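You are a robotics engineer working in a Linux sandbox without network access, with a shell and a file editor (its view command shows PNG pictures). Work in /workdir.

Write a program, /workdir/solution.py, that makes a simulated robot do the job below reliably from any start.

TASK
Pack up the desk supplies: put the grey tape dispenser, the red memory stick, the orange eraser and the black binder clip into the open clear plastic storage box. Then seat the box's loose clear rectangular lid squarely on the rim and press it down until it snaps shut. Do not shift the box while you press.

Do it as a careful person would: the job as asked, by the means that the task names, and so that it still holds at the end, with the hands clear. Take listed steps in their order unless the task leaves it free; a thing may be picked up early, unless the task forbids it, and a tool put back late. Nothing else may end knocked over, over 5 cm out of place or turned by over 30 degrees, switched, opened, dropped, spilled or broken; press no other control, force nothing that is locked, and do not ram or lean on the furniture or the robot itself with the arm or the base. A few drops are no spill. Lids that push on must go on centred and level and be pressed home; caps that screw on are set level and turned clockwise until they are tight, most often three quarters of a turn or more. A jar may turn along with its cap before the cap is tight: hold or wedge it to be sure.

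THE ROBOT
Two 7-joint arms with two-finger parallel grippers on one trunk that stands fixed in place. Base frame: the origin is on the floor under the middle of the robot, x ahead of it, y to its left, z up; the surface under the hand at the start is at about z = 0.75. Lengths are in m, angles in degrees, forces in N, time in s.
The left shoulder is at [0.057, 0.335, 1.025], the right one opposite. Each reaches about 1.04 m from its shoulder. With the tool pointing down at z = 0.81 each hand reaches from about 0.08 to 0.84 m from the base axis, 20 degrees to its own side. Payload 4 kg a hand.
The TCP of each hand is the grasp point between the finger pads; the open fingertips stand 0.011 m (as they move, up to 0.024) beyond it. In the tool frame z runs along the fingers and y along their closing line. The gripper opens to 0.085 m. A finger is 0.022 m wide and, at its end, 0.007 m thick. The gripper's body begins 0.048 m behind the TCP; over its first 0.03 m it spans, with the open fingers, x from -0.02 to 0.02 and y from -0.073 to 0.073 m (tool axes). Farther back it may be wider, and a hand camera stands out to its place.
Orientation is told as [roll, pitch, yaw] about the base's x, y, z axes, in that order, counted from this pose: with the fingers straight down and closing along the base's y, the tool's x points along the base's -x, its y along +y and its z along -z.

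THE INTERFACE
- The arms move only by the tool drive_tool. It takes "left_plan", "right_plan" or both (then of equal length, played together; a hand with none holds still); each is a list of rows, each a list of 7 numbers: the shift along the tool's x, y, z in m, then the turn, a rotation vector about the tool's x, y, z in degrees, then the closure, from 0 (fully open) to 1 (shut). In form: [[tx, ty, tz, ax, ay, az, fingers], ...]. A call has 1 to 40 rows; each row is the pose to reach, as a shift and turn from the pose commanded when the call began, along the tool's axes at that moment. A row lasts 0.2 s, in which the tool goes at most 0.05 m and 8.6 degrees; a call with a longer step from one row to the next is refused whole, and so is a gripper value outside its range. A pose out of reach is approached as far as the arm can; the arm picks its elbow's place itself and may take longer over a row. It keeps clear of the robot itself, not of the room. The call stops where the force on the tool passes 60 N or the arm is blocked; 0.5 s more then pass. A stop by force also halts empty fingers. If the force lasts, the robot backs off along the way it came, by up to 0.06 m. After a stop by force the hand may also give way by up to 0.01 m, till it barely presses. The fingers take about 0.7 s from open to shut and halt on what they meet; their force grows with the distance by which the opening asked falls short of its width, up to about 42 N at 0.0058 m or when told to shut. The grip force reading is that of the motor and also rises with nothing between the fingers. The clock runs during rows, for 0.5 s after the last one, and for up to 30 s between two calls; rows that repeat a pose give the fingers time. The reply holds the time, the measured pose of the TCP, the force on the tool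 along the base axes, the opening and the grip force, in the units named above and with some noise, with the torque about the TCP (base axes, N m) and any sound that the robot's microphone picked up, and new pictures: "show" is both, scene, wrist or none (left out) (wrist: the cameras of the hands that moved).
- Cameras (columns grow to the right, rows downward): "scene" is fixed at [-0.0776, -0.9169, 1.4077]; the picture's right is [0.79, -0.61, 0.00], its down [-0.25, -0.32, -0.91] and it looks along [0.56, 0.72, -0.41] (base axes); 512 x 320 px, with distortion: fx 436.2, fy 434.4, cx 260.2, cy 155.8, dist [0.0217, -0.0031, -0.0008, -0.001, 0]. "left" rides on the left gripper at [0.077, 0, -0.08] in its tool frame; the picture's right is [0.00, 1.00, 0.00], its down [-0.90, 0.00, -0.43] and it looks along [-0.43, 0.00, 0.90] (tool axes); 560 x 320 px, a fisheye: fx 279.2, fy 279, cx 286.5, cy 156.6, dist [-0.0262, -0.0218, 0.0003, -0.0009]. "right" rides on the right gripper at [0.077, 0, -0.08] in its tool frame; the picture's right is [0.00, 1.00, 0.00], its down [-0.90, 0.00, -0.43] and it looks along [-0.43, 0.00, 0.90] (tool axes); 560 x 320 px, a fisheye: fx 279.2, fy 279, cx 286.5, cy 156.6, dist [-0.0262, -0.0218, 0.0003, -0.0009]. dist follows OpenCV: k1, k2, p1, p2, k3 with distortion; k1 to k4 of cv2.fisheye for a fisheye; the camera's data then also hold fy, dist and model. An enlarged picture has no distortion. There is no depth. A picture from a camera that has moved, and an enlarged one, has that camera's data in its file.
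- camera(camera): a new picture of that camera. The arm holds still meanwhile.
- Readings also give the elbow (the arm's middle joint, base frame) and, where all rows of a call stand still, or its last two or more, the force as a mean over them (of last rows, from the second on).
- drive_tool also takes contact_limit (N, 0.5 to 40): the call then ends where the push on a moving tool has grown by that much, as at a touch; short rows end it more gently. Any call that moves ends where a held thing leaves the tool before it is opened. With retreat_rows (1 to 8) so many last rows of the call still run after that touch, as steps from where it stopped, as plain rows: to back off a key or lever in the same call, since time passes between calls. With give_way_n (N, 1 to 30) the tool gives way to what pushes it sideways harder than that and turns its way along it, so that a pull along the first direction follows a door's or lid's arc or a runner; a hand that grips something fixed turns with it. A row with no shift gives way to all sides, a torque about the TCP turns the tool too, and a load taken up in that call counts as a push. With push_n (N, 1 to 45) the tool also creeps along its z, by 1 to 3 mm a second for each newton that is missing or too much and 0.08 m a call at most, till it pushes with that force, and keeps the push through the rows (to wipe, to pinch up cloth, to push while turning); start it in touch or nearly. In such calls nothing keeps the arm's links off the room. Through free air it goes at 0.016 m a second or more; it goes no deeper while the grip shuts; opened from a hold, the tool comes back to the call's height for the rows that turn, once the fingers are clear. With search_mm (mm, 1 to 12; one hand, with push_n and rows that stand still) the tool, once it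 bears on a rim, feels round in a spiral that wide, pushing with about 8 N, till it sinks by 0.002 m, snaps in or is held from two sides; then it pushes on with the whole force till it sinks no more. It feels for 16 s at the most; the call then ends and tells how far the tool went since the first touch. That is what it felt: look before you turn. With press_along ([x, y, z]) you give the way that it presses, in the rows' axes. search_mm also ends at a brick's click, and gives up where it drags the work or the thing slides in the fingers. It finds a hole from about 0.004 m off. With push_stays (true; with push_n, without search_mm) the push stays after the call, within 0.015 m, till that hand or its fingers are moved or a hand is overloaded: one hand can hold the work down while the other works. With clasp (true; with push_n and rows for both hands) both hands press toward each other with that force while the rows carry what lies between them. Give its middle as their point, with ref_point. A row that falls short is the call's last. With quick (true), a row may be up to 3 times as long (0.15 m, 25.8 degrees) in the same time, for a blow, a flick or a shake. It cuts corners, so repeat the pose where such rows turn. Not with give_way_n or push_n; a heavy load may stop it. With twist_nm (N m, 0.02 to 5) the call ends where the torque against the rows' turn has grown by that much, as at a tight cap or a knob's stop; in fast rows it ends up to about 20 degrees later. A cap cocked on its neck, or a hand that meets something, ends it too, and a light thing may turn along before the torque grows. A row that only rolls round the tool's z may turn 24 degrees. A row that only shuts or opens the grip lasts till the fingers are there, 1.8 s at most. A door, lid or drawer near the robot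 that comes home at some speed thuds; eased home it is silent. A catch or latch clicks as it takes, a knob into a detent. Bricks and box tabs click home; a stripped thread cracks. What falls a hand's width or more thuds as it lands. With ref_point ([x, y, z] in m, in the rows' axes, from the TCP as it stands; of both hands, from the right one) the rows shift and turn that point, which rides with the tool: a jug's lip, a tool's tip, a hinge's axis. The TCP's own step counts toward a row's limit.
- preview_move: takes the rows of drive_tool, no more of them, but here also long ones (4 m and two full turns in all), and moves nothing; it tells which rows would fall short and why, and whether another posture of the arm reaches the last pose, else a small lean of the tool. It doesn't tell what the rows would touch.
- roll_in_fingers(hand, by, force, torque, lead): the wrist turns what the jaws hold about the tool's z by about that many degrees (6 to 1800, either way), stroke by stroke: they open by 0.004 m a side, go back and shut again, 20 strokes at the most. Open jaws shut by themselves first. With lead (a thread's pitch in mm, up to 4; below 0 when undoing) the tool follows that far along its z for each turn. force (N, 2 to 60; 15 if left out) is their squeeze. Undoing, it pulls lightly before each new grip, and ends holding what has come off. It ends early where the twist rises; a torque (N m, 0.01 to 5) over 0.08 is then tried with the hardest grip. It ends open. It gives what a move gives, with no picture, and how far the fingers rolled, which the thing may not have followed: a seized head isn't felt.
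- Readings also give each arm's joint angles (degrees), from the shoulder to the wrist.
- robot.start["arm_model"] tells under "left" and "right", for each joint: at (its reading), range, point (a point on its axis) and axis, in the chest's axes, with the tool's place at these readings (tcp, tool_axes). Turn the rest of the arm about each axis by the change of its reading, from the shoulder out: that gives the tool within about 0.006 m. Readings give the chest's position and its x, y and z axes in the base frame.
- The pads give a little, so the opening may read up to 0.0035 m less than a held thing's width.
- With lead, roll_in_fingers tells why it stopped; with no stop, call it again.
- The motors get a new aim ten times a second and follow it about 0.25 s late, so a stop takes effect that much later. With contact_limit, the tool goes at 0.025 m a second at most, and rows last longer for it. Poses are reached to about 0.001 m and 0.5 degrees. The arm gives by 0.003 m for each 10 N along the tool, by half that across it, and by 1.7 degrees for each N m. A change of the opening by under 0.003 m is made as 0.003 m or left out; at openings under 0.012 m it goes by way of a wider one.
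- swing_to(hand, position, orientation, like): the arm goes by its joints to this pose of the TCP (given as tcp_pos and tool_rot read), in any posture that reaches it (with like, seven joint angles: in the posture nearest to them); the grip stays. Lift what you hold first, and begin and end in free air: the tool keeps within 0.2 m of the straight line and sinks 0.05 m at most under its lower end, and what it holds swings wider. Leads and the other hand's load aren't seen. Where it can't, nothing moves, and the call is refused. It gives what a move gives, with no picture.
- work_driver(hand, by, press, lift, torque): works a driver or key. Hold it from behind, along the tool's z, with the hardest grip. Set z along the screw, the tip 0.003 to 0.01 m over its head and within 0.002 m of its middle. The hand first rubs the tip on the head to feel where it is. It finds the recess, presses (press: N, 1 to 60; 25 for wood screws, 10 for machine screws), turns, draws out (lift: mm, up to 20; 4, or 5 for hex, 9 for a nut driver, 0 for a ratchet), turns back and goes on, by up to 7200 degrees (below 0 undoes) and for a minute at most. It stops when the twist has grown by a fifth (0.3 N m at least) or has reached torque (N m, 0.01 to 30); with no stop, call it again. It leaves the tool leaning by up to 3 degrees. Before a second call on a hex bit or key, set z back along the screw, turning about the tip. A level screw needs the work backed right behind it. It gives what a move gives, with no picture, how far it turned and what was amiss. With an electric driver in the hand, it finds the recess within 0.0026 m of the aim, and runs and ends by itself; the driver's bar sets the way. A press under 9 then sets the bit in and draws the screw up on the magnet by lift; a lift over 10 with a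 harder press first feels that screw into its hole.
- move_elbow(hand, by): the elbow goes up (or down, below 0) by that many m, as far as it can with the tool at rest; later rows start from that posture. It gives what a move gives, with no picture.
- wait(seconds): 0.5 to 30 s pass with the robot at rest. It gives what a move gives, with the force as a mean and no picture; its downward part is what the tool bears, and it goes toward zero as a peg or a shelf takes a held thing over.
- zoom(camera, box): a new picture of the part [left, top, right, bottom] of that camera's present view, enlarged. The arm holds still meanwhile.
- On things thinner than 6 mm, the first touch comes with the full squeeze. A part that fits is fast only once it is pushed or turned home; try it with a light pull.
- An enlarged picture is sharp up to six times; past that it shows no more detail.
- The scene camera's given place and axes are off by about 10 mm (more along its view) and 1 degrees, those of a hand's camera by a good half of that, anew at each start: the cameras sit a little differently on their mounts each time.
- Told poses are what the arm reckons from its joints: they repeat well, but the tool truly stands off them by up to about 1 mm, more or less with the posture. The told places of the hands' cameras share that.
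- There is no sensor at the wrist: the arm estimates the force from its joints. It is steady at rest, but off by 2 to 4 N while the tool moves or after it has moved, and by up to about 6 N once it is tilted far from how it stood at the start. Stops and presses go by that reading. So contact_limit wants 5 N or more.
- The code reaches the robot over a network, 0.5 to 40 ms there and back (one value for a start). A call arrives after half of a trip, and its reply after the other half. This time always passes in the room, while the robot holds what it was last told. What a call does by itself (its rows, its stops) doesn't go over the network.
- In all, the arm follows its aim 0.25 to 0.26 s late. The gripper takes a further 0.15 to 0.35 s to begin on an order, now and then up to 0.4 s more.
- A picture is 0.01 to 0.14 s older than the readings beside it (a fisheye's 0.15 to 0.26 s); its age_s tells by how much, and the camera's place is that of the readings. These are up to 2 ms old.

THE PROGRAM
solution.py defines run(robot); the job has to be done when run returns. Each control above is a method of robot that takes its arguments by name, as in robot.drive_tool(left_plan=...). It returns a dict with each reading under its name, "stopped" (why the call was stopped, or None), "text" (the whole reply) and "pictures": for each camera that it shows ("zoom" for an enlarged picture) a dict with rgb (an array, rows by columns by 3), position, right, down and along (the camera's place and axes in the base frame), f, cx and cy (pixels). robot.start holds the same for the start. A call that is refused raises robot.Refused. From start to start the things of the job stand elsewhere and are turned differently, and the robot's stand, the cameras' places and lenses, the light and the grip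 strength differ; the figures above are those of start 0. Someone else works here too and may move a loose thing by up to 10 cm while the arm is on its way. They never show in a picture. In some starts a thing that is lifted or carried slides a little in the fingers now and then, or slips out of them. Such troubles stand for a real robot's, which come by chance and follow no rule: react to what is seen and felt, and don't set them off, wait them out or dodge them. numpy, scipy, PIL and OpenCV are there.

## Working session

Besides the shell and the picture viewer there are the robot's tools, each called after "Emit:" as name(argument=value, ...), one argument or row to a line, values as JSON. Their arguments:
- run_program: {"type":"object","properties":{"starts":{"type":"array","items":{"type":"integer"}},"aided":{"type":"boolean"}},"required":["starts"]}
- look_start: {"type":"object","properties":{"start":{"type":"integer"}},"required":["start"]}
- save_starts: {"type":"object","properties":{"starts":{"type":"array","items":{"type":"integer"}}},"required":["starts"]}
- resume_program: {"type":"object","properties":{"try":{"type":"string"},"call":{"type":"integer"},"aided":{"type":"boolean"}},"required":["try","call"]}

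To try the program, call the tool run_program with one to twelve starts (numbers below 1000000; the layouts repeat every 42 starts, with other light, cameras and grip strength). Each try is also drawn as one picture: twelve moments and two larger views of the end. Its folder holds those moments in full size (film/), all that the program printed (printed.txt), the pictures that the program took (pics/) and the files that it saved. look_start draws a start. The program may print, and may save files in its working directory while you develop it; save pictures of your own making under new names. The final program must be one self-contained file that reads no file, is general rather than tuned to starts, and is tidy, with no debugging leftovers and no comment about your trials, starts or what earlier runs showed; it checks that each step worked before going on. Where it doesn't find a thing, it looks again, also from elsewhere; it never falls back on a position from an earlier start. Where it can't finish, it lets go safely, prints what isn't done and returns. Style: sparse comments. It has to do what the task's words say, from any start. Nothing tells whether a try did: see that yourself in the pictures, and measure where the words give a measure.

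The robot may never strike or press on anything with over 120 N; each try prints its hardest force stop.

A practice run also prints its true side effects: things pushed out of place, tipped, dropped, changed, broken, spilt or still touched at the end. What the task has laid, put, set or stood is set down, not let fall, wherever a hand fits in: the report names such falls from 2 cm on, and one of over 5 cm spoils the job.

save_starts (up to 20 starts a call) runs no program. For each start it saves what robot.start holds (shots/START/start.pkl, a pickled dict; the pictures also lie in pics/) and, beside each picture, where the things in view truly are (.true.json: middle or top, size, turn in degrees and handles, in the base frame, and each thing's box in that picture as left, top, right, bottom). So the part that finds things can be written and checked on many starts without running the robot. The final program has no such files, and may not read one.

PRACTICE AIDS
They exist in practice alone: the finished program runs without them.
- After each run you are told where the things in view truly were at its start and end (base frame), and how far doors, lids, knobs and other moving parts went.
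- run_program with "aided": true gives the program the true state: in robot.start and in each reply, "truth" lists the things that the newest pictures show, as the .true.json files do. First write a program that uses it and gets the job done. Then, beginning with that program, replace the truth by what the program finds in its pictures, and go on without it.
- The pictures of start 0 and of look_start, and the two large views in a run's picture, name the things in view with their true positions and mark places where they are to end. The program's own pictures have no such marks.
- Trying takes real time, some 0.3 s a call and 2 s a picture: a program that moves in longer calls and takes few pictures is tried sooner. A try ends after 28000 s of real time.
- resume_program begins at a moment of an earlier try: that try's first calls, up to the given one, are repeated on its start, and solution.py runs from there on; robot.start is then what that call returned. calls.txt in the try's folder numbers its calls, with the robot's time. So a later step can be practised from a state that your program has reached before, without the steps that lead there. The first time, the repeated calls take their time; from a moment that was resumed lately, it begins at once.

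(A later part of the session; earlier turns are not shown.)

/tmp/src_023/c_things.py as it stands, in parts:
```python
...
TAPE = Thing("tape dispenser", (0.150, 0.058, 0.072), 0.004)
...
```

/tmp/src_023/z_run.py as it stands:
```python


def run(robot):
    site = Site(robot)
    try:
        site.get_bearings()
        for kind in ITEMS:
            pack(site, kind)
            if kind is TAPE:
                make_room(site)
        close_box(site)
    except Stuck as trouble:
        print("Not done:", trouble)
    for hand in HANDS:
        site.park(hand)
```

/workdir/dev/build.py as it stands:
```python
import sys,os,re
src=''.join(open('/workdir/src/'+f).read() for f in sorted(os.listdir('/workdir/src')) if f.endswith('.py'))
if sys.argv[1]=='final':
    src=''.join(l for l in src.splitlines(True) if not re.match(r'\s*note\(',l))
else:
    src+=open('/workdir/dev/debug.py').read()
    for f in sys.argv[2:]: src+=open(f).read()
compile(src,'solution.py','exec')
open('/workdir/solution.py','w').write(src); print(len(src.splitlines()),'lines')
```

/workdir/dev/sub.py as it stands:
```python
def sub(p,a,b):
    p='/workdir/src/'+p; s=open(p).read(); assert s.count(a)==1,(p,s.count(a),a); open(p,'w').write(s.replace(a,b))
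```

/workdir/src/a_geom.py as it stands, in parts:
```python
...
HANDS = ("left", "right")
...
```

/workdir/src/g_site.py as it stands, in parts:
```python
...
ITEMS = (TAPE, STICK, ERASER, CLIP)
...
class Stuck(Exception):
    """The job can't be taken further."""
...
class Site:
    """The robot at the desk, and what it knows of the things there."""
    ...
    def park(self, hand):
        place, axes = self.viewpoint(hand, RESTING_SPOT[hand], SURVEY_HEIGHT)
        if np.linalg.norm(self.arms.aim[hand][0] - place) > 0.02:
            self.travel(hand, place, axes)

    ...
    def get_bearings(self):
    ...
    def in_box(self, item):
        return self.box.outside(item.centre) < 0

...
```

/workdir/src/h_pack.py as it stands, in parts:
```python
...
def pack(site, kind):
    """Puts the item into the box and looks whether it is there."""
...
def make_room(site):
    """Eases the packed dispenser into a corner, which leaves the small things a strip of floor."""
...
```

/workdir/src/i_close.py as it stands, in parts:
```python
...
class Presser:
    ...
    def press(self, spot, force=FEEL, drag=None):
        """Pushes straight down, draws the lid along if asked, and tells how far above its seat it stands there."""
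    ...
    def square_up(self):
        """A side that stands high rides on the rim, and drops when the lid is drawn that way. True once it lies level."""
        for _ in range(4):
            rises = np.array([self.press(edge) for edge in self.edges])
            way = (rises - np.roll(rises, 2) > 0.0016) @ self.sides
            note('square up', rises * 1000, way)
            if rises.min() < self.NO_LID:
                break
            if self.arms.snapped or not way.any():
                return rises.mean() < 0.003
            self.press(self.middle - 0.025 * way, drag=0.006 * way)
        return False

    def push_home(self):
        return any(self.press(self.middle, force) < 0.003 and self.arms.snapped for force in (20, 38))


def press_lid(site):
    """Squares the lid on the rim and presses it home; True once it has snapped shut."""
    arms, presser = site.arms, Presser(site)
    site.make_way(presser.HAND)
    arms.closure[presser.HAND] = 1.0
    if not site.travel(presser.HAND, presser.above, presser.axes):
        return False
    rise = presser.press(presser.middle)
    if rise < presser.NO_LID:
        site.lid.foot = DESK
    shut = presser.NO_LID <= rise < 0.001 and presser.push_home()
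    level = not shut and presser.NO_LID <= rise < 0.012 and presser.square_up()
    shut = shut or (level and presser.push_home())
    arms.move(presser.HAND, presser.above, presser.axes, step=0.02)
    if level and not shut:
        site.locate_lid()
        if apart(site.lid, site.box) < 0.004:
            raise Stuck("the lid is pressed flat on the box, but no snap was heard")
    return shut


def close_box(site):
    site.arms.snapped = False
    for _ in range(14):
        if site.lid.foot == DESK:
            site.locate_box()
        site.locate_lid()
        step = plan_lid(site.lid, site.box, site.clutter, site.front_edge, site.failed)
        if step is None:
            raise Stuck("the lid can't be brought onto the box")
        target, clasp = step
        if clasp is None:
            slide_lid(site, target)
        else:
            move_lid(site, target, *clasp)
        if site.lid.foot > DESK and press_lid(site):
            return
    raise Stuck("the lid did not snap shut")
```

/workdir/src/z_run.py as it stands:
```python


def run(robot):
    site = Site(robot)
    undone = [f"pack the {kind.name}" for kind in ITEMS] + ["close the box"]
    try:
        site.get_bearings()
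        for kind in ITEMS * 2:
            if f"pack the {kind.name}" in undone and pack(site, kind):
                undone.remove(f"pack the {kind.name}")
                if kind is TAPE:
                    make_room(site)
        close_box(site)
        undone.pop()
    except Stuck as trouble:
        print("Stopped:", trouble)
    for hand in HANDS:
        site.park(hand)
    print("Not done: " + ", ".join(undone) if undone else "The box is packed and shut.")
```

```bash
cd /workdir; PYTHONPATH=dev python - <<'E'
from sub import sub
sub('i_close.py','''        for _ in range(4):
            rises''','''        for _ in range(6):
            rises''')
sub('i_close.py','''                return rises.mean() < 0.003
            self.press(self.middle - 0.025 * way, drag=0.006 * way)
        return False
''','''                return self.arms.snapped or rises.mean() < 0.003
            self.press(self.middle - 0.025 * way, drag=0.006 * way)
        return self.arms.snapped
''')
sub('i_close.py','''force) < 0.003 and''','''force) < 0.005 and''')
sub('i_close.py','''    shut = presser.NO_LID <= rise < 0.001 and presser.push_home()
''','''    shut = (arms.snapped or presser.NO_LID <= rise < 0.001) and presser.push_home()
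''')
sub('z_run.py','''        close_box(site)
''','''        if not all(map(site.in_box, site.items.values())):
            raise Stuck("the box stays open while something lies outside it")
        close_box(site)
''')
E
python dev/build.py dev; cat src/d_vision.py
```

```text
1641 lines

# ---------------------------------------------------------------- seeing

class View:
    """A hand camera's picture; `mount` (shift, then turn) corrects the camera's told place."""

    def __init__(self, picture, mount, hidden=()):
        self.picture, self.mount, self.hidden = picture, np.array(mount), hidden
        self.told_axes = np.array([picture["right"], picture["down"], picture["along"]], float).T
        self.told_place = np.array(picture["position"], float)
        self.focal = np.array([picture["f"], picture.get("fy", picture["f"])])
        self.middle = np.array([picture["cx"], picture["cy"]])
        self.angles = np.linspace(0, 1.25, 2000)
        self.radii = self.angles * (1 + sum(k * self.angles ** (2 * i + 2) for i, k in enumerate(picture["dist"])))
        rgb = np.asarray(picture["rgb"])
        rows, columns = np.indices(rgb.shape[:2])
        blind = (np.hypot(columns - self.middle[0], rows - self.middle[1]) > 0.93 * self.focal[0]).astype(np.uint8)
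        for part in hidden:
            ahead = part[(part - self.told_place) @ self.told_axes[:, 2] > 0.02]
            if len(ahead) > 2:
                cv2.fillConvexPoly(blind, cv2.convexHull(self.project(ahead).astype(np.int32)), 1)
        margin = 9 if self.mount.any() else 31
        blind = cv2.dilate(blind, np.ones((margin, margin), np.uint8)) > 0
        self.colour = np.log(rgb.astype(np.float32) + 6)
        self.colour -= self.desk_colour(self.colour[~blind])
        self.colour[blind] = np.nan

    @staticmethod
    def desk_colour(pixels):
        light = pixels[pixels[:, 1] > np.percentile(pixels[:, 1], 80) - 0.5]
        warmth = light[:, 0] - light[:, 2]
        low, high = np.percentile(warmth, (45, 90))
        return np.median(light[(warmth >= low) & (warmth <= high)], 0)

    def without(self, thing):
        return View(self.picture, self.mount, [*self.hidden, thing.shell() @ turn_z(thing.yaw).T + thing.centre])

    def camera(self, mount=None):
        mount = self.mount if mount is None else mount
        return self.told_place + self.told_axes @ mount[:3], self.told_axes @ turn(mount[3:])

    def project(self, points):
        place, axes = self.camera()
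        local = (points - place) @ axes
        off = np.hypot(local[..., 0], local[..., 1]) + 1e-12
        radius = np.interp(np.arctan2(off, local[..., 2]), self.angles, self.radii, right=3.0)
        return local[..., :2] * (radius / off)[..., None] * self.focal + self.middle

    def on_level(self, pixels, z, mount=None):
        place, axes = self.camera(mount)
        flat = (pixels - self.middle) / self.focal
        radius = np.linalg.norm(flat, axis=-1, keepdims=True) + 1e-12
        angle = np.interp(radius, self.radii, self.angles)
        rays = np.concatenate([flat / radius * np.sin(angle), np.cos(angle)], -1) @ axes.T
        return place + rays * ((z - place[2]) / rays[..., 2])[..., None]

    def sample(self, points):
        """Log colours relative to the desk's at a 2-d array of points; NaN where nothing is seen."""
        pixels = self.project(points).astype(np.float32)
        return cv2.remap(self.colour, pixels, None, cv2.INTER_LINEAR, borderValue=(np.nan,) * 3)


def grid(centre, half, step, z, yaw=0.0):
    """Points on a level, indexed [along the yaw, across it]."""
    u, v = (np.arange(-round(h / step), round(h / step) + 1) * step for h in np.broadcast_to(half, 2))
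    return point(centre, z) + u[:, None, None] * heading(yaw) + v[None, :, None] * heading(yaw + 90.0)


def plastic(colour):
    """Rises where the bluish clear plastic covers what lies behind it."""
    return colour[..., 2] - 0.5 * colour[..., 0]


def search_outline(view, shape, centre, half, step=0.005):
    """The pose within `half` of `centre` at which the shape's outline stands out most."""
    border = int(0.16 / step)
    levels = [grid(centre, np.add(half, border * step), step, z) for z in (shape.top, shape.foot)]
    images = [plastic(view.sample(level)) for level in levels]
    inner = levels[0][border:-border, border:-border]
    to_camera = (view.camera()[0] - inner).astype(np.float32)

    def shifted(image, offset):
        i, j = border + np.rint(offset[:2] / step).astype(int)
        return image[i:i + inner.shape[0], j:j + inner.shape[1]]

    best, found = -1.0, None
    for yaw in range(0, 180, 3):
        points, normals = (part @ turn_z(float(yaw)).T for part in shape.outline(0.022))
        score = np.zeros(inner.shape[:2], np.float32)
        for spot, normal in zip(points, normals):
            steps = [shifted(image, spot - (0.006 + inset) * normal) - shifted(image, spot + (0.006 - inset) * normal)
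                     for image, inset in zip(images, (0.0, BOX_TAPER * (shape.name == BOX.name)))]
            beyond = to_camera @ normal.astype(np.float32) > spot @ normal
            score += np.nan_to_num(np.clip(np.where(beyond, steps[1], steps[0]), -0.04, 0.08))
        if score.max() > best:
            best, found = score.max(), shape.at(inner.reshape(-1, 3)[score.argmax()], yaw)
    return found


def outline_edges(view, thing, reach):
    """Pixels and heights of the edge found within `reach` of the thing's outline, and how many were sought."""
    points, normals = (part @ turn_z(thing.yaw).T for part in thing.outline(0.007))
    points += point(thing.xy, thing.top)
    count = len(points)
    beyond = ((view.camera()[0] - points) * normals).sum(1) > -0.005
    if thing.name == BOX.name:
        points, normals = points[~beyond], normals[~beyond]
    else:
        points[:, 2] -= np.where(beyond, thing.size[2], 0.001)
    pixel = (view.camera()[0][2] - thing.top) / view.focal[0]
    offsets = np.arange(-reach - 3 * pixel, reach + 3 * pixel, pixel / 3)
    lines = points[:, None] + offsets[:, None] * normals[:, None]
    tangents = np.cross(UP, normals)[:, None]
    profiles = np.mean([plastic(view.sample(lines + t * tangents)) for t in np.linspace(-0.003, 0.003, 5)], 0)
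    slopes = -ndimage.gaussian_filter1d(profiles, 3.0, axis=1, order=1, mode="nearest", truncate=3.0)[:, 8:-8] * 7.5
    seen = np.isfinite(slopes).all(1)
    slopes, points, normals = slopes[seen], points[seen], normals[seen]
    peak = slopes.argmax(1)
    inner = np.clip(peak, 1, slopes.shape[1] - 2)
    before, top, after = (slopes[np.arange(len(peak)), inner + k] for k in (-1, 0, 1))
    clear = (peak == inner) & (top > 0.025)
    shift = offsets[8 + inner] + pixel / 3 * 0.5 * (after - before) / np.maximum(2 * top - before - after, 1e-9)
    edge = (points + shift[:, None] * normals)[clear]
    return view.project(edge), edge[:, 2], count


def fit_outline(views, thing, calibrate=False):
    """Refines the thing's pose on its edges in the views, and if asked the camera's mount as well.

    Returns the thing and the share of its outline that was found where it should be."""
    swell = 0.0
    for reach in (0.016, 0.008, 0.004, 0.003):
        edges = [outline_edges(view, thing, reach) for view in views]
        if sum(len(heights) for _, heights, _ in edges) < 20:
            return thing, 0.0
        mount = views[0].mount

        def misfit(values):
            trial = thing.at(values[:2] / 1000, values[2])
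            trial_mount = np.append(values[4:7] / 1000, values[7:]) if calibrate else None
            gaps = [trial.outside(view.on_level(pixels, heights, trial_mount)) * 1000 - values[3]
                    for view, (pixels, heights, _) in zip(views, edges)]
            return np.concatenate(gaps + [values[3:] * (0.5, 0.1, 0.1, 0.1, 1, 1, 1)[:len(values) - 3]])

        start = [*thing.xy * 1000, thing.yaw, swell] + ([*mount[:3] * 1000, *mount[3:]] if calibrate else [])
        fit = least_squares(misfit, start, loss="cauchy", f_scale=reach * 150, x_scale="jac", max_nfev=30)
        thing, swell = thing.at(fit.x[:2] / 1000, fit.x[2]), fit.x[3]
        for view in views if calibrate else ():
            view.mount = np.append(fit.x[4:7] / 1000, fit.x[7:])
    return thing, float((abs(fit.fun) < 1.0).sum() / sum(count for _, _, count in edges))


def redness(colour):
    return colour[..., 0] - colour[..., 1]


def yellowness(colour):
    return colour[..., 1] - colour[..., 2]


def desk_like(colour):
    return (abs(redness(colour)) < 0.12) & (abs(yellowness(colour) + 0.01) < 0.12) & (colour[..., 1] > -0.65)


def patch_masks(kind, colour, step):
    """Masks that may hold the small item's telling patch of colour."""
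    red, yellow, light = redness(colour), yellowness(colour), colour[..., 1]
    if kind.name == STICK.name:
        return [(red > level) & (yellow < 0.08) for level in (0.5, 0.32)]
    if kind.name == ERASER.name:
        return [(red > level) & (yellow > 0.1) for level in (0.33, 0.22)]
    around = cv2.morphologyEx(np.nan_to_num(light, nan=-3), cv2.MORPH_CLOSE, np.ones((int(0.045 / step),) * 2, np.uint8))
    return [(light < around - level) & (red < 0.2) for level in (0.95, 0.75, 0.55)]


# The patch at each small item's rear end: its longer and shorter side, and the height it is seen at.
PATCH = {STICK.name: (0.051, 0.019, 0.009), ERASER.name: (0.038, 0.022, 0.010), CLIP.name: (0.032, 0.020, 0.012)}


def find_patches(view, kind, centre, half, step):
    length, width, height = PATCH[kind.name]
    crosswise = kind.name == CLIP.name
    level = grid(centre, half, step, DESK + height)
    colour = cv2.GaussianBlur(view.sample(level), None, 0.0008 / step)
    unseen, on_desk = np.isnan(colour[..., 0]), desk_like(colour)
    for mask in patch_masks(kind, colour, step):
        mask = cv2.morphologyEx(mask.astype(np.uint8), cv2.MORPH_CLOSE, np.ones((3, 3), np.uint8))
        for contour in cv2.findContours(mask, cv2.RETR_EXTERNAL, cv2.CHAIN_APPROX_NONE)[0]:
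            if not 0.3 < cv2.contourArea(contour) * step ** 2 / (length * width) < 2.6:
                continue
            blob = cv2.drawContours(np.zeros_like(mask), [contour], 0, 1, -1)
            spots = level[blob > 0][:, :2]
            spread, directions = np.linalg.eigh(np.cov(spots.T))
            sizes = np.sqrt(12 * spread[::-1])
            ring = cv2.dilate(blob, np.ones((2 * int(0.012 / step) + 1,) * 2, np.uint8)) > blob
            badness = (2 * abs(np.log(sizes[0] / length)) + 0.8 * abs(np.log(sizes[1] / np.clip(sizes[1], kind.size[2], width)))
                       + 2 * abs(1 - len(spots) * step ** 2 / sizes.prod()) + 2 * unseen[ring].mean())
            if crosswise:
                inside = colour[blob > 0]
                badness += (1.5 * max(0.0, 0.8 - on_desk[ring].mean()) + 5 * max(0.0, np.median(redness(inside)) + 0.02)
                            + 2 * max(0.0, np.median(inside[:, 1]) + 0.8))
            if badness < 1:
                xy, yaw, own = spots.mean(0), bearing(directions[:, 1 - crosswise]), sizes[1] if crosswise else length + 0.001
                yaw += 180 * (end_detail(view, xy, yaw + 180, own) > end_detail(view, xy, yaw, own))
                rear = xy - own / 2 * heading(yaw)[:2]
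                if crosswise:
                    rear, yaw, contrast = fit_clip_back(view, rear, yaw)
                    badness = 0.6 * badness + max(0.0, 0.9 - contrast)
                yield kind.at(rear + kind.size[0] / 2 * heading(yaw)[:2], yaw, DESK), badness


def fit_clip_back(view, rear, yaw):
    """The nearby pose in which the edges of the clip's back are sharpest; a gleam on its top doesn't upset them."""
    half = CLIP.size[1] / 2
    edges = np.array([(0, y, 0, -1, 0, 0) for y in np.linspace(0.002 - half, half - 0.002, 10)]
                     + [(x, side * half, 0, 0, side, 0) for x in np.linspace(0.002, 0.013, 4) for side in (1, -1)])
    centres = grid(rear, 0.007, 0.001, DESK + 0.014).reshape(-1, 1, 3)
    inset = 2 * (view.camera()[0][2] - DESK) / view.focal[0]
    fits = []
    for angle in yaw + np.arange(-36.0, 37.0, 2.0):
        outer, inner = (view.sample(centres + (edges[:, :3] + k * edges[:, 3:]) @ turn_z(angle).T)[..., 1] for k in (inset, -inset))
        contrast = np.tanh(np.nan_to_num(outer - inner) / 0.6).mean(1)
        fits.append((centres[contrast.argmax(), 0, :2], angle, contrast.max()))
    return max(fits, key=lambda fit: fit[2])


def end_detail(view, xy, yaw, length):
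    """How much fine detail (a plug, a bare end, handles) lies just beyond one end of a patch."""
    beyond = grid(xy + (length / 2 + 0.009) * heading(yaw)[:2], (0.004, 0.016), 0.001, DESK + 0.007, yaw)
    return np.sort(np.nan_to_num(abs(np.diff(view.sample(beyond)[..., 1].mean(0), 2))))[-8:].mean()


def find_dispenser(view, centre, half, step, yaws):
    """The best match of a yellow strip of tape, part of which may glare white, in a bluish grey frame."""
    level = grid(centre, np.add(half, 0.08), step, DESK + 0.058)
    colour = view.sample(level)
    yellow = np.nan_to_num(np.clip(yellowness(colour), -0.2, 0.28) * (redness(colour) < 0.15))
    tape = np.where(colour[..., 2] > 0.4, np.float32(0.2), yellow)
    window = grid((0, 0), 0.085, step, 0.0)
    matches = []
    for yaw in yaws:
        body, strip = (Thing("", size, yaw=yaw).outside(window) for size in ((0.142, 0.055, 0), (0.120, 0.019, 0)))
        parts = ((tape, strip < 0), (yellow.clip(0), strip < 0),
                 (np.maximum(yellow, tape - 0.2), (body < 0) & (strip > 0.003)), (yellow, (body > 0) & (body < 0.008)))
        strip, tint, frame, beyond = (cv2.filter2D(image, -1, (part / part.sum()).astype(np.float32), borderType=cv2.BORDER_CONSTANT)
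                                      for image, part in parts)
        match = np.minimum.reduce([(strip - 1.3 * frame + 0.3 * beyond) / 0.38, strip / 0.16, tint / 0.12])
        matches.append((TAPE.at(level.reshape(-1, 3)[match.argmax()], yaw), match.max()))
    item, match = max(matches, key=lambda found: found[1])
    return item, max(0.0, 0.8 - match) / 0.5


def find_item(view, kind, centre, half, step):
    """Sightings of the item within `half` of `centre`, each with how badly it matches (0 to 1), best first."""
    if kind.name == TAPE.name:
        item, _ = find_dispenser(view, centre, half, 0.003, np.arange(0.0, 180, 6))
        item, badness = find_dispenser(view, item.xy, 0.01, step, item.yaw + np.arange(-5.0, 5.1, 1))
        light = np.nan_to_num(view.sample(grid(item.xy, (0.04, 0.02), 0.002, DESK + 0.048, item.yaw))[..., 1], nan=-0.7)
        beside_strip = light[:, [0, 1, 2, -3, -2, -1]]
        to_dark_hub = item.yaw + 180 * (beside_strip[:11].mean() < beside_strip[-11:].mean())
        found = [(item.at(item.xy + 0.004 * heading(to_dark_hub)[:2], to_dark_hub), badness)]
    else:
        found = find_patches(view, kind, centre, half, step)
    return sorted((sighting for sighting in found if sighting[1] < 1), key=lambda sighting: sighting[1])


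def find_front_edge(view):
    """How far ahead the desk begins on the robot's left."""
    level = grid((0.5, 0.28), (0.14, 0.2), 0.004, DESK)
    warm = view.sample(level)[..., 0]
    steps = np.nan_to_num(np.clip(warm[4:] - warm[:-4], -0.3, 0.3)).sum(1)
    return level[2 + abs(steps).argmax(), 0, 0]


class Clutter(Thing):
    """Other things on the desk, as a map of the distance to them."""

    STEP = 0.004

    def __init__(self, level, mask, height):
        super().__init__("clutter", (0.0, 0.0, height), xy=level[0, 0])
        self.distance = np.ones(mask.shape, np.float32)
        if mask.any():
            self.distance[:] = (ndimage.distance_transform_edt(~mask) - ndimage.distance_transform_edt(mask)) * self.STEP

    def outside(self, points):
        i, j = (np.clip(((points[..., k] - float(self.xy[k])) / self.STEP + 0.5).astype(int), 0, self.distance.shape[k] - 1)
                for k in (0, 1))
        return self.distance[i, j]


def without_specks(mask, size):
    return cv2.morphologyEx(mask.astype(np.uint8), cv2.MORPH_OPEN, np.ones((size, size), np.uint8))


def find_tall_clutter(view, front_edge, front_height=0.102, back_height=0.29):
    """Large dark things such as a file rack, which is low at its front and tall behind.

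    Its walls mirror the desk, so the dark patch may begin only at their upper edges."""
    level = grid((0.75, -0.1), (0.45, 0.7), Clutter.STEP, DESK)
    light, camera = view.sample(level)[..., 1], view.camera()[0] - level[0, 0]
    dark = (light < -1.0) & (level[..., 0] > front_edge + 0.05)
    dark = without_specks(cv2.morphologyEx(without_specks(dark, 3), cv2.MORPH_CLOSE, np.ones((3, 3), np.uint8)), 13)
    mask = np.zeros_like(dark)
    for contour in cv2.findContours(dark, cv2.RETR_EXTERNAL, cv2.CHAIN_APPROX_NONE)[0]:
        if cv2.contourArea(contour) * Clutter.STEP ** 2 > 0.01:
            nearer = np.rint(contour - (contour - camera[1::-1] / Clutter.STEP) * front_height / camera[2]).astype(np.int32)
            walls = cv2.fillConvexPoly(np.zeros_like(dark), cv2.convexHull(np.vstack([contour, nearer])), 1) & (light < -0.4)
            cv2.fillConvexPoly(mask, cv2.convexHull(cv2.findNonZero(without_specks(walls, 5))), 1)
    depth = level[..., 0] - level[..., 0][mask > 0].min(initial=9.0)
    return [Clutter(level, mask > 0, front_height), Clutter(level, (mask > 0) & (depth > 0.11), back_height)]


def find_low_clutter(view, front_edge, lid, known):
    """Whatever else lies on the lid's side of the desk."""
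    level = grid((0.7, 0.25), (0.45, 0.65), Clutter.STEP, DESK)
    colour = view.sample(level)
    mask = (yellowness(colour) < -0.13) | (colour[..., 1] < -0.7)
    mask &= (level[..., 0] > front_edge + 0.015) & (level[..., 1] > lid.xy[1])
    camera = view.camera()[0]
    for thing in known:
        for z in thing.foot, thing.top:
            mask &= thing.outside(camera + (level - camera) * (camera[2] - z) / (camera[2] - DESK)) > 0.02
    patches = ndimage.label(without_specks(mask, 2))[0]
    larger_than_items = np.bincount(patches.ravel()) * Clutter.STEP ** 2 > 0.0018
    return Clutter(level, (patches > 0) & larger_than_items[patches], 0.09)
```

```bash
cd /workdir; cat > src/z_run.py <<'E'


def run(robot):
    site, unpacked, shut = Site(robot), list(ITEMS), False
    try:
        site.get_bearings()
        for kind in ITEMS * 2:
            if kind in unpacked and pack(site, kind):
                unpacked.remove(kind)
                if kind is TAPE:
                    make_room(site)
        if not all(site.in_box(site.items[kind.name]) for kind in unpacked if kind.name in site.items):
            raise Stuck("the box stays open while something lies outside it")
        close_box(site)
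        shut = True
    except Stuck as trouble:
        print("Stopped:", trouble)
    for hand in HANDS:
        site.park(hand)
    undone = [f"pack the {kind.name}" for kind in unpacked] + ["close the box"] * (not shut)
    print("Not done: " + ", ".join(undone) if undone else "The box is packed and shut.")
E
python dev/build.py dev; cat dev/odd.py
```

```text
1641 lines
import sys,re,glob
# anomalies in the logs of a run
for f in sorted(glob.glob(f'/workdir/runs/{sys.argv[1]}*/log.txt'),key=lambda f:int(f.split('start')[1].split('/')[0])):
    L=open(f).read().split('\n'); print('==',f.split('/')[3]); out=[]
    for l in L:
        l=l.replace('the force on the tool changed by as much as was asked; the commanded pose now lies on the row\'s line, as far along as the tool got','LIMIT').replace('drive_tool ','').replace('np.float64','')
        l=re.sub(r'(\d)e-0[4-9]',r'\1e-',re.sub(' +',' ',l)); w=l.split(); 
        if len(w)<3: continue
        keep=False
        if w[2]=='SAYS': keep=not ('LIMIT' in l and any('pressed' in x or 'touch' in x for x in L if x.startswith(w[0]+' '))) and 'heard: snap' not in l; l=re.sub(r' \[[-\d ]+\]\)',')',l)
        elif w[2]=='gripped': keep=abs(float(w[3])-float(w[4]))>0.002
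        elif w[2]=='put': keep=abs(float(w[3]))>0.004
        elif w[2]=='close': keep='<' not in l or float(w[-1])>0.5
        elif w[2] in('aside','WRIST','Traceback'): keep=w[2]!='aside'
        elif w[2]=='plan': keep=float(re.search(r'(left|right) \d+ (\S+) (\S+)',l)[3])<0.003; l=l.split('[')[0]
        elif w[2]=='square': keep=True
        elif w[2]=='survey': keep=w[3]=='0'
        elif w[2]=='outline': keep=float(w[-1])<0.6
        elif w[2]=='pre-grasp': keep='<' not in l
        elif w[2]=='pressed': keep=float(w[3])>30
        if not l.startswith('#'): keep=True
        if keep: out.append(l[:int(sys.argv[2]) if len(sys.argv)>2 else 170])
    print('\n'.join(out))
    lid=[l for l in L if 'FINAL box lid' in l or 'TRUE box lid' in l]; print('  last lid:',lid[-1][-60:] if lid else None)
```

Emit:
run_program(
  starts=[54,55,56,57,58,59,60,61,62,63,64,65],
  aided=true,
)

```text
start 54: the program ran to its end; ended at 436 s after 184 calls; force stops 0; side effects: none; picture: runs/039_start54/film.png
truly, at the start (base frame, m): tape dispenser middle [0.492, -0.242, 0.786], turned 48.0 degrees; storage box middle [0.761, -0.063, 0.801], turned 27.0 degrees; memory stick middle [0.548, 0.213, 0.755], turned -144.0 degrees; eraser middle [0.643, -0.227, 0.756], turned -172.0 degrees; binder clip middle [0.678, 0.326, 0.758], turned 48.0 degrees
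truly, at the end (base frame, m): tape dispenser middle [0.725, -0.043, 0.79], turned 28.0 degrees; storage box middle [0.759, -0.066, 0.801], turned 26.0 degrees; memory stick middle [0.836, -0.063, 0.759], turned -2.0 degrees; eraser middle [0.781, -0.088, 0.76], turned -63.0 degrees; binder clip middle [0.733, -0.11, 0.762], turned 30.0 degrees
truly, parts that move: stapler arm turns from -22 (shut) to 0 (open) degrees: -22 at the start, -22 to -22 on the way, -22 at the end; clip box lid turns from 0 (shut) to 150 (open) degrees: -0 at the start, -0 to -0 on the way, -0 at the end; clear report folder cover flap turns from 0 (shut) to 180 (open) degrees: -0 at the start, -0 to -0 on the way, -0 at the end; left cable flap turns from 0 (shut) to 100 (open) degrees: -0 at the start, -0 to -0 on the way, -0 at the end
The box is packed and shut.
calls 184 pics 43 cpu 48

start 55: the program ran to its end; ended at 457 s after 188 calls; force stops 0; side effects: none; picture: runs/039_start55/film.png
truly, at the start (base frame, m): tape dispenser middle [0.497, -0.207, 0.786], turned -74.0 degrees; storage box middle [0.748, -0.036, 0.801], turned 93.0 degrees; memory stick middle [0.702, 0.354, 0.755], turned 108.0 degrees; eraser middle [0.594, 0.037, 0.756], turned -16.0 degrees; binder clip middle [0.653, 0.177, 0.758], turned 107.0 degrees
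truly, at the end (base frame, m): tape dispenser middle [0.711, -0.057, 0.79], turned 93.0 degrees; storage box middle [0.747, -0.037, 0.801], turned 93.0 degrees; memory stick middle [0.785, 0.033, 0.759], turned -92.0 degrees; eraser middle [0.78, -0.072, 0.76], turned 4.0 degrees; binder clip middle [0.782, -0.034, 0.762], turned 95.0 degrees; clear report folder cover flap middle [0.643, -0.626, 0.754], turned to -0.0 degrees (shut 0.0, open 180.0); report folder middle [0.643, -0.627, 0.753], turned 90.0 degrees
truly, parts that move: clear report folder cover flap turns from 0 (shut) to 180 (open) degrees: -0 at the start, -0 to -0 on the way, -0 at the end; stapler arm turns from -22 (shut) to 0 (open) degrees: -22 at the start, -22 to -22 on the way, -22 at the end; clip box lid turns from 0 (shut) to 150 (open) degrees: -0 at the start, -0 to -0 on the way, -0 at the end
The box is packed and shut.
calls 188 pics 39 cpu 42

start 56: the program ran to its end; ended at 457 s after 194 calls; force stops 0; side effects: none; picture: runs/039_start56/film.png
truly, at the start (base frame, m): tape dispenser middle [0.543, -0.511, 0.786], turned -40.0 degrees; storage box middle [0.768, -0.08, 0.801], turned -2.0 degrees; memory stick middle [0.698, 0.136, 0.755], turned -120.0 degrees; eraser middle [0.572, -0.223, 0.756], turned 113.0 degrees; binder clip middle [0.53, 0.159, 0.758], turned -105.0 degrees
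truly, at the end (base frame, m): tape dispenser middle [0.744, -0.118, 0.79], turned -3.0 degrees; storage box middle [0.768, -0.081, 0.801], turned -2.0 degrees; memory stick middle [0.84, -0.059, 0.759], turned -120.0 degrees; eraser middle [0.754, -0.05, 0.76], turned -93.0 degrees; binder clip middle [0.808, -0.051, 0.766], turned -4.0 degrees
truly, parts that move: stapler arm turns from -22 (shut) to 0 (open) degrees: -22 at the start, -22 to -22 on the way, -22 at the end; clip box lid turns from 0 (shut) to 150 (open) degrees: -0 at the start, -0 to -0 on the way, -0 at the end; clear report folder cover flap turns from 0 (shut) to 180 (open) degrees: -0 at the start, -0 to -0 on the way, -0 at the end; display book cover flap turns from 0 (shut) to 180 (open) degrees: -0 at the start, -0 to -0 on the way, -0 at the end; left cable flap turns from 0 (shut) to 100 (open) degrees: -0 at the start, -0 to -0 on the way, -0 at the end
The box is packed and shut.
calls 194 pics 40 cpu 39

start 57: the program ran to its end; ended at 511 s after 212 calls; force stops 0; side effects: none; picture: runs/039_start57/film.png
truly, at the start (base frame, m): tape dispenser middle [0.602, -0.472, 0.786], turned 145.0 degrees; storage box middle [0.84, -0.139, 0.801], turned -112.0 degrees; memory stick middle [0.599, 0.226, 0.755], turned 178.0 degrees; eraser middle [0.61, -0.23, 0.756], turned -55.0 degrees; binder clip middle [0.648, 0.378, 0.758], turned 2.0 degrees
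truly, at the end (base frame, m): tape dispenser middle [0.794, -0.148, 0.79], turned -111.0 degrees; storage box middle [0.84, -0.137, 0.801], turned -112.0 degrees; memory stick middle [0.867, -0.164, 0.759], turned 158.0 degrees; eraser middle [0.897, -0.09, 0.76], turned 50.0 degrees; binder clip middle [0.845, -0.206, 0.762], turned 71.0 degrees
truly, parts that move: stapler arm turns from -22 (shut) to 0 (open) degrees: -22 at the start, -22 to -22 on the way, -22 at the end; clip box lid turns from 0 (shut) to 150 (open) degrees: -0 at the start, -0 to -0 on the way, -0 at the end; clear report folder cover flap turns from 0 (shut) to 180 (open) degrees: -0 at the start, -0 to -0 on the way, -0 at the end; display book cover flap turns from 0 (shut) to 180 (open) degrees: -0 at the start, -0 to -0 on the way, -0 at the end; left cable flap turns from 0 (shut) to 100 (open) degrees: -0 at the start, -0 to -0 on the way, -0 at the end
The box is packed and shut.
calls 212 pics 46 cpu 49

start 58: the program ran to its end; ended at 341 s after 146 calls; force stops 0; side effects: none; picture: runs/039_start58/film.png
truly, at the start (base frame, m): tape dispenser middle [0.688, -0.396, 0.786], turned 109.0 degrees; storage box middle [0.653, -0.137, 0.801], turned 87.0 degrees; memory stick middle [0.676, 0.222, 0.755], turned 164.0 degrees; eraser middle [0.518, -0.226, 0.756], turned -102.0 degrees; binder clip middle [0.594, 0.033, 0.758], turned 153.0 degrees
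truly, at the end (base frame, m): tape dispenser middle [0.615, -0.16, 0.79], turned -93.0 degrees; storage box middle [0.652, -0.137, 0.801], turned 87.0 degrees; memory stick middle [0.684, -0.127, 0.759], turned 137.0 degrees; eraser middle [0.68, -0.181, 0.76], turned 175.0 degrees; binder clip middle [0.69, -0.071, 0.762], turned 83.0 degrees
truly, parts that move: stapler arm turns from -22 (shut) to 0 (open) degrees: -22 at the start, -22 to -22 on the way, -22 at the end; clip box lid turns from 0 (shut) to 150 (open) degrees: -0 at the start, -0 to -0 on the way, -0 at the end; clear report folder cover flap turns from 0 (shut) to 180 (open) degrees: -0 at the start, -0 to -0 on the way, -0 at the end; left cable flap turns from 0 (shut) to 100 (open) degrees: -0 at the start, -0 to -0 on the way, -0 at the end
The box is packed and shut.
calls 146 pics 36 cpu 40

start 59: the program ran to its end; ended at 484 s after 196 calls; force stops 0; side effects: none; picture: runs/039_start59/film.png
truly, at the start (base frame, m): tape dispenser middle [0.498, -0.324, 0.786], turned -38.0 degrees; storage box middle [0.573, 0.017, 0.801], turned -9.0 degrees; memory stick middle [0.607, 0.205, 0.755], turned 14.0 degrees; eraser middle [0.571, -0.185, 0.756], turned -148.0 degrees; binder clip middle [0.634, 0.378, 0.758], turned 15.0 degrees
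truly, at the end (base frame, m): tape dispenser middle [0.548, -0.016, 0.79], turned -10.0 degrees; storage box middle [0.575, 0.017, 0.801], turned -9.0 degrees; memory stick middle [0.652, 0.033, 0.759], turned 78.0 degrees; eraser middle [0.575, 0.056, 0.76], turned -9.0 degrees; binder clip middle [0.516, 0.053, 0.762], turned -11.0 degrees; clear report folder cover flap middle [0.643, -0.626, 0.754], turned to -0.0 degrees (shut 0.0, open 180.0); report folder middle [0.643, -0.627, 0.753], turned 90.0 degrees
truly, parts that move: clear report folder cover flap turns from 0 (shut) to 180 (open) degrees: -0 at the start, -0 to -0 on the way, -0 at the end; stapler arm turns from -22 (shut) to 0 (open) degrees: -22 at the start, -22 to -22 on the way, -22 at the end; clip box lid turns from 0 (shut) to 150 (open) degrees: -0 at the start, -0 to -0 on the way, -0 at the end
The box is packed and shut.
calls 196 pics 39 cpu 39

start 60: the program ran to its end; ended at 445 s after 189 calls; force stops 0; side effects: none; picture: runs/039_start60/film.png
truly, at the start (base frame, m): tape dispenser middle [0.517, -0.436, 0.786], turned 131.0 degrees; storage box middle [0.738, -0.055, 0.801], turned 155.0 degrees; memory stick middle [0.557, 0.28, 0.755], turned 127.0 degrees; eraser middle [0.514, -0.119, 0.756], turned -62.0 degrees; binder clip middle [0.532, 0.165, 0.758], turned 6.0 degrees
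truly, at the end (base frame, m): tape dispenser middle [0.7, -0.076, 0.79], turned 155.0 degrees; storage box middle [0.739, -0.055, 0.801], turned 155.0 degrees; memory stick middle [0.82, -0.065, 0.759], turned -104.0 degrees; eraser middle [0.74, -0.016, 0.76], turned -28.0 degrees; binder clip middle [0.793, -0.041, 0.762], turned 154.0 degrees
truly, parts that move: stapler arm turns from -22 (shut) to 0 (open) degrees: -22 at the start, -22 to -22 on the way, -22 at the end; clip box lid turns from 0 (shut) to 150 (open) degrees: -0 at the start, -0 to -0 on the way, -0 at the end; clear report folder cover flap turns from 0 (shut) to 180 (open) degrees: -0 at the start, -0 to -0 on the way, -0 at the end; display book cover flap turns from 0 (shut) to 180 (open) degrees: -0 at the start, -0 to -0 on the way, -0 at the end
The box is packed and shut.
calls 189 pics 45 cpu 42

start 61: the program ran to its end; ended at 518 s after 209 calls; force stops 0; side effects: none; picture: runs/039_start61/film.png
truly, at the start (base frame, m): tape dispenser middle [0.701, -0.395, 0.786], turned 19.0 degrees; storage box middle [0.801, -0.068, 0.801], turned 130.0 degrees; memory stick middle [0.559, 0.313, 0.755], turned -133.0 degrees; eraser middle [0.505, -0.062, 0.756], turned 41.0 degrees; binder clip middle [0.559, 0.436, 0.758], turned -44.0 degrees
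truly, at the end (base frame, m): tape dispenser middle [0.756, -0.075, 0.79], turned 129.0 degrees; storage box middle [0.799, -0.068, 0.801], turned 130.0 degrees; memory stick middle [0.823, -0.046, 0.759], turned -172.0 degrees; eraser middle [0.87, -0.094, 0.76], turned -52.0 degrees; binder clip middle [0.79, -0.009, 0.762], turned 127.0 degrees
truly, parts that move: stapler arm turns from -22 (shut) to 0 (open) degrees: -22 at the start, -22 to -22 on the way, -22 at the end; clip box lid turns from 0 (shut) to 150 (open) degrees: -0 at the start, -0 to -0 on the way, -0 at the end; clear report folder cover flap turns from 0 (shut) to 180 (open) degrees: -0 at the start, -0 to -0 on the way, -0 at the end
The box is packed and shut.
calls 209 pics 42 cpu 44

start 62: the program ran to its end; ended at 436 s after 187 calls; force stops 0; side effects: none; picture: runs/039_start62/film.png
truly, at the start (base frame, m): tape dispenser middle [0.557, -0.336, 0.786], turned -30.0 degrees; storage box middle [0.752, 0.008, 0.801], turned 2.0 degrees; memory stick middle [0.517, 0.241, 0.755], turned -85.0 degrees; eraser middle [0.564, -0.133, 0.756], turned -128.0 degrees; binder clip middle [0.575, 0.313, 0.758], turned -71.0 degrees
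truly, at the end (base frame, m): tape dispenser middle [0.734, -0.028, 0.79], turned 1.0 degrees; storage box middle [0.752, 0.01, 0.801], turned 1.0 degrees; memory stick middle [0.822, 0.041, 0.759], turned -88.0 degrees; eraser middle [0.743, 0.04, 0.76], turned -89.0 degrees; binder clip middle [0.788, 0.042, 0.762], turned 12.0 degrees
truly, parts that move: stapler arm turns from -22 (shut) to 0 (open) degrees: -22 at the start, -22 to -22 on the way, -22 at the end; clip box lid turns from 0 (shut) to 150 (open) degrees: -0 at the start, -0 to -0 on the way, -0 at the end; clear report folder cover flap turns from 0 (shut) to 180 (open) degrees: -0 at the start, -0 to -0 on the way, -0 at the end; left cable flap turns from 0 (shut) to 100 (open) degrees: -0 at the start, -0 to -0 on the way, -0 at the end
The box is packed and shut.
calls 187 pics 49 cpu 43

start 63: the program ran to its end; ended at 436 s after 184 calls; force stops 0; side effects: none; picture: runs/039_start63/film.png
truly, at the start (base frame, m): tape dispenser middle [0.633, -0.425, 0.786], turned -9.0 degrees; storage box middle [0.588, -0.091, 0.801], turned -3.0 degrees; memory stick middle [0.603, 0.085, 0.755], turned -19.0 degrees; eraser middle [0.558, -0.221, 0.756], turned -102.0 degrees; binder clip middle [0.522, 0.379, 0.758], turned -127.0 degrees
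truly, at the end (base frame, m): tape dispenser middle [0.562, -0.126, 0.79], turned -4.0 degrees; storage box middle [0.588, -0.091, 0.801], turned -3.0 degrees; memory stick middle [0.656, -0.07, 0.759], turned -77.0 degrees; eraser middle [0.555, -0.058, 0.76], turned 87.0 degrees; binder clip middle [0.606, -0.063, 0.762], turned -3.0 degrees
truly, parts that move: stapler arm turns from -22 (shut) to 0 (open) degrees: -22 at the start, -22 to -22 on the way, -22 at the end; clip box lid turns from 0 (shut) to 150 (open) degrees: -0 at the start, -0 to -0 on the way, -0 at the end; clear report folder cover flap turns from 0 (shut) to 180 (open) degrees: -0 at the start, -0 to -0 on the way, -0 at the end; left cable flap turns from 0 (shut) to 100 (open) degrees: -0 at the start, -0 to -0 on the way, -0 at the end
The box is packed and shut.
calls 184 pics 44 cpu 40

start 64: the program ran to its end; ended at 447 s after 184 calls; force stops 0; side effects: none; picture: runs/039_start64/film.png
truly, at the start (base frame, m): tape dispenser middle [0.515, -0.36, 0.786], turned 70.0 degrees; storage box middle [0.785, -0.089, 0.801], turned -174.0 degrees; memory stick middle [0.549, 0.062, 0.755], turned 32.0 degrees; eraser middle [0.758, -0.228, 0.756], turned -150.0 degrees; binder clip middle [0.672, 0.202, 0.758], turned -102.0 degrees
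truly, at the end (base frame, m): tape dispenser middle [0.767, -0.129, 0.79], turned -173.0 degrees; storage box middle [0.786, -0.089, 0.801], turned -174.0 degrees; memory stick middle [0.773, -0.059, 0.759], turned -90.0 degrees; eraser middle [0.858, -0.055, 0.76], turned -110.0 degrees; binder clip middle [0.818, -0.055, 0.762], turned 5.0 degrees
truly, parts that move: stapler arm turns from -22 (shut) to 0 (open) degrees: -22 at the start, -22 to -22 on the way, -22 at the end; clip box lid turns from 0 (shut) to 150 (open) degrees: -0 at the start, -0 to -0 on the way, -0 at the end; clear report folder cover flap turns from 0 (shut) to 180 (open) degrees: -0 at the start, -0 to -0 on the way, -0 at the end; left cable flap turns from 0 (shut) to 100 (open) degrees: -0 at the start, -0 to -0 on the way, -0 at the end
The box is packed and shut.
calls 184 pics 43 cpu 41

start 65: the program ran to its end; ended at 414 s after 178 calls; force stops 0; side effects: none; picture: runs/039_start65/film.png
truly, at the start (base frame, m): tape dispenser middle [0.664, -0.442, 0.786], turned -179.0 degrees; storage box middle [0.671, -0.053, 0.801], turned 69.0 degrees; memory stick middle [0.554, 0.32, 0.755], turned 101.0 degrees; eraser middle [0.525, -0.244, 0.756], turned -65.0 degrees; binder clip middle [0.618, 0.177, 0.758], turned 125.0 degrees
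truly, at the end (base frame, m): tape dispenser middle [0.627, -0.066, 0.79], turned -110.0 degrees; storage box middle [0.67, -0.053, 0.801], turned 69.0 degrees; memory stick middle [0.704, 0.005, 0.759], turned -113.0 degrees; eraser middle [0.699, -0.063, 0.76], turned -21.0 degrees; binder clip middle [0.683, -0.113, 0.762], turned -110.0 degrees; clear report folder cover flap middle [0.643, -0.626, 0.754], turned to -0.0 degrees (shut 0.0, open 180.0); report folder middle [0.643, -0.627, 0.753], turned 90.0 degrees
truly, parts that move: clear report folder cover flap turns from 0 (shut) to 180 (open) degrees: -0 at the start, -0 to -0 on the way, -0 at the end; stapler arm turns from -22 (shut) to 0 (open) degrees: -22 at the start, -22 to -22 on the way, -22 at the end; clip box lid turns from 0 (shut) to 150 (open) degrees: -0 at the start, -0 to -0 on the way, -0 at the end; display book cover flap turns from 0 (shut) to 180 (open) degrees: -0 at the start, -0 to -0 on the way, -0 at the end; left cable flap turns from 0 (shut) to 100 (open) degrees: -0 at the start, -0 to -0 on the way, -0 at the end
The box is packed and shut.
calls 178 pics 37 cpu 40
```

```bash
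cd /workdir; python dev/odd.py 039 150
```

```text
== 039_start54
#48 t106 SAYS stopped in row 5 (right hand): the held thing left the tool; the commanded pose is now the measured one (r [0.75 -0.0303 0.85] [-0.4 -0.
#90 t212 gripped 0.0000 0.0220 <eraser 0.642,-0.225,-171 err 10.2,-53.4,0.2>
  last lid: FINAL box lid [0.759, -0.066, 0.851] -153.0 0 [0.846, 0.856]
== 039_start55
#65 t166 gripped 0.0000 0.0190 <memory 0.701,0.356,109 err 31.9,50.9,16.6>
#166 t407 square up [3.16 5.46 3.16 0.76] [-0.998 -0.0585 0]
#183 t445 square up [1.16 0.86 0.86 0.86] [0 0 0]
  last lid:  FINAL box lid [0.747, -0.037, 0.851] -86.0 0 [0.846, 0.856]
== 039_start56
#172 t407 square up [2.54 5.04 5.34 2.44] [-0.966 1.03 0]
#189 t446 square up [-0.562 -0.662 -0.562 -0.562] [0 0 0]
  last lid:  FINAL box lid [0.767, -0.081, 0.851] 178.0 0 [0.846, 0.856]
== 039_start57
#58 t134 plan memory stick left 0 -0.0319 -0.0035 
#95 t221 SAYS stopped in row 4 (right hand): the held thing left the tool; the commanded pose is now the measured one (r [0.606 -0.225 0.847] [0.2 -0.
#116 t267 plan binder clip left 0 -0.0224 -0.0008 
#207 t498 square up [0.837 -0.063 0.237 0.137] [0 0 0]
  last lid:  FINAL box lid [0.84, -0.137, 0.851] -112.0 0 [0.846, 0.856]
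== 039_start58

  last lid:  FINAL box lid [0.652, -0.137, 0.851] -93.0 0 [0.846, 0.856]
== 039_start59
#174 t433 square up [0.536 2.44 4.84 2.54] [0.988 -0.156 0]
#191 t473 square up [-0.064 0.236 0.136 0.136] [0 0 0]
  last lid: 0 FINAL box lid [0.576, 0.017, 0.851] 171.0 0 [0.846, 0.856]
== 039_start60

  last lid:  FINAL box lid [0.738, -0.055, 0.851] -25.0 0 [0.846, 0.856]
== 039_start61
#96 t224 plan binder clip left 0 -0.0002 0.0028 
#187 t464 square up [4.94 2.44 0.538 2.54] [-0.642 0.767 0]
#204 t505 square up [0.138 0.0385 0.338 -0.0615] [0 0 0]
  last lid:  FINAL box lid [0.799, -0.068, 0.851] -50.0 0 [0.846, 0.856]
== 039_start62
#39 t74 survey 0
  last lid: 0 FINAL box lid [0.751, 0.01, 0.851] -179.0 0 [0.846, 0.856]
== 039_start63
#35 t74 SAYS stopped in row 5 (right hand): the held thing left the tool; the commanded pose is now the measured one (r [0.631 -0.425 0.872] [-1.5 0 0
#44 t94 SAYS stopped in row 5 (right hand): the held thing left the tool; the commanded pose is now the measured one (r [0.633 -0.426 0.872] [-1 1.4 -
#56 t122 SAYS stopped in row 13 (right hand): LIMIT (r [0.594 -0.095 0.798] [-1.9 0.3 -4.4])
#56 t122 put 0.0090 0.0581 [-1.9 0.3 -4.4] <tape d 0.594,-0.094,-3 err -0.3,0.6,-0.0>
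  last lid:  FINAL box lid [0.588, -0.091, 0.851] 177.0 0 [0.846, 0.856]
== 039_start64

  last lid: FINAL box lid [0.785, -0.088, 0.851] -174.0 0 [0.846, 0.856]
== 039_start65
#94 t217 pre-grasp
#156 t364 square up [3.64 6.14 6.14 3.34] [-1.29 -0.582 0]
#173 t402 square up [0.336 0.236 0.236 0.136] [0 0 0]
  last lid: FINAL box lid [0.669, -0.053, 0.851] -111.0 0 [0.846, 0.856]
```

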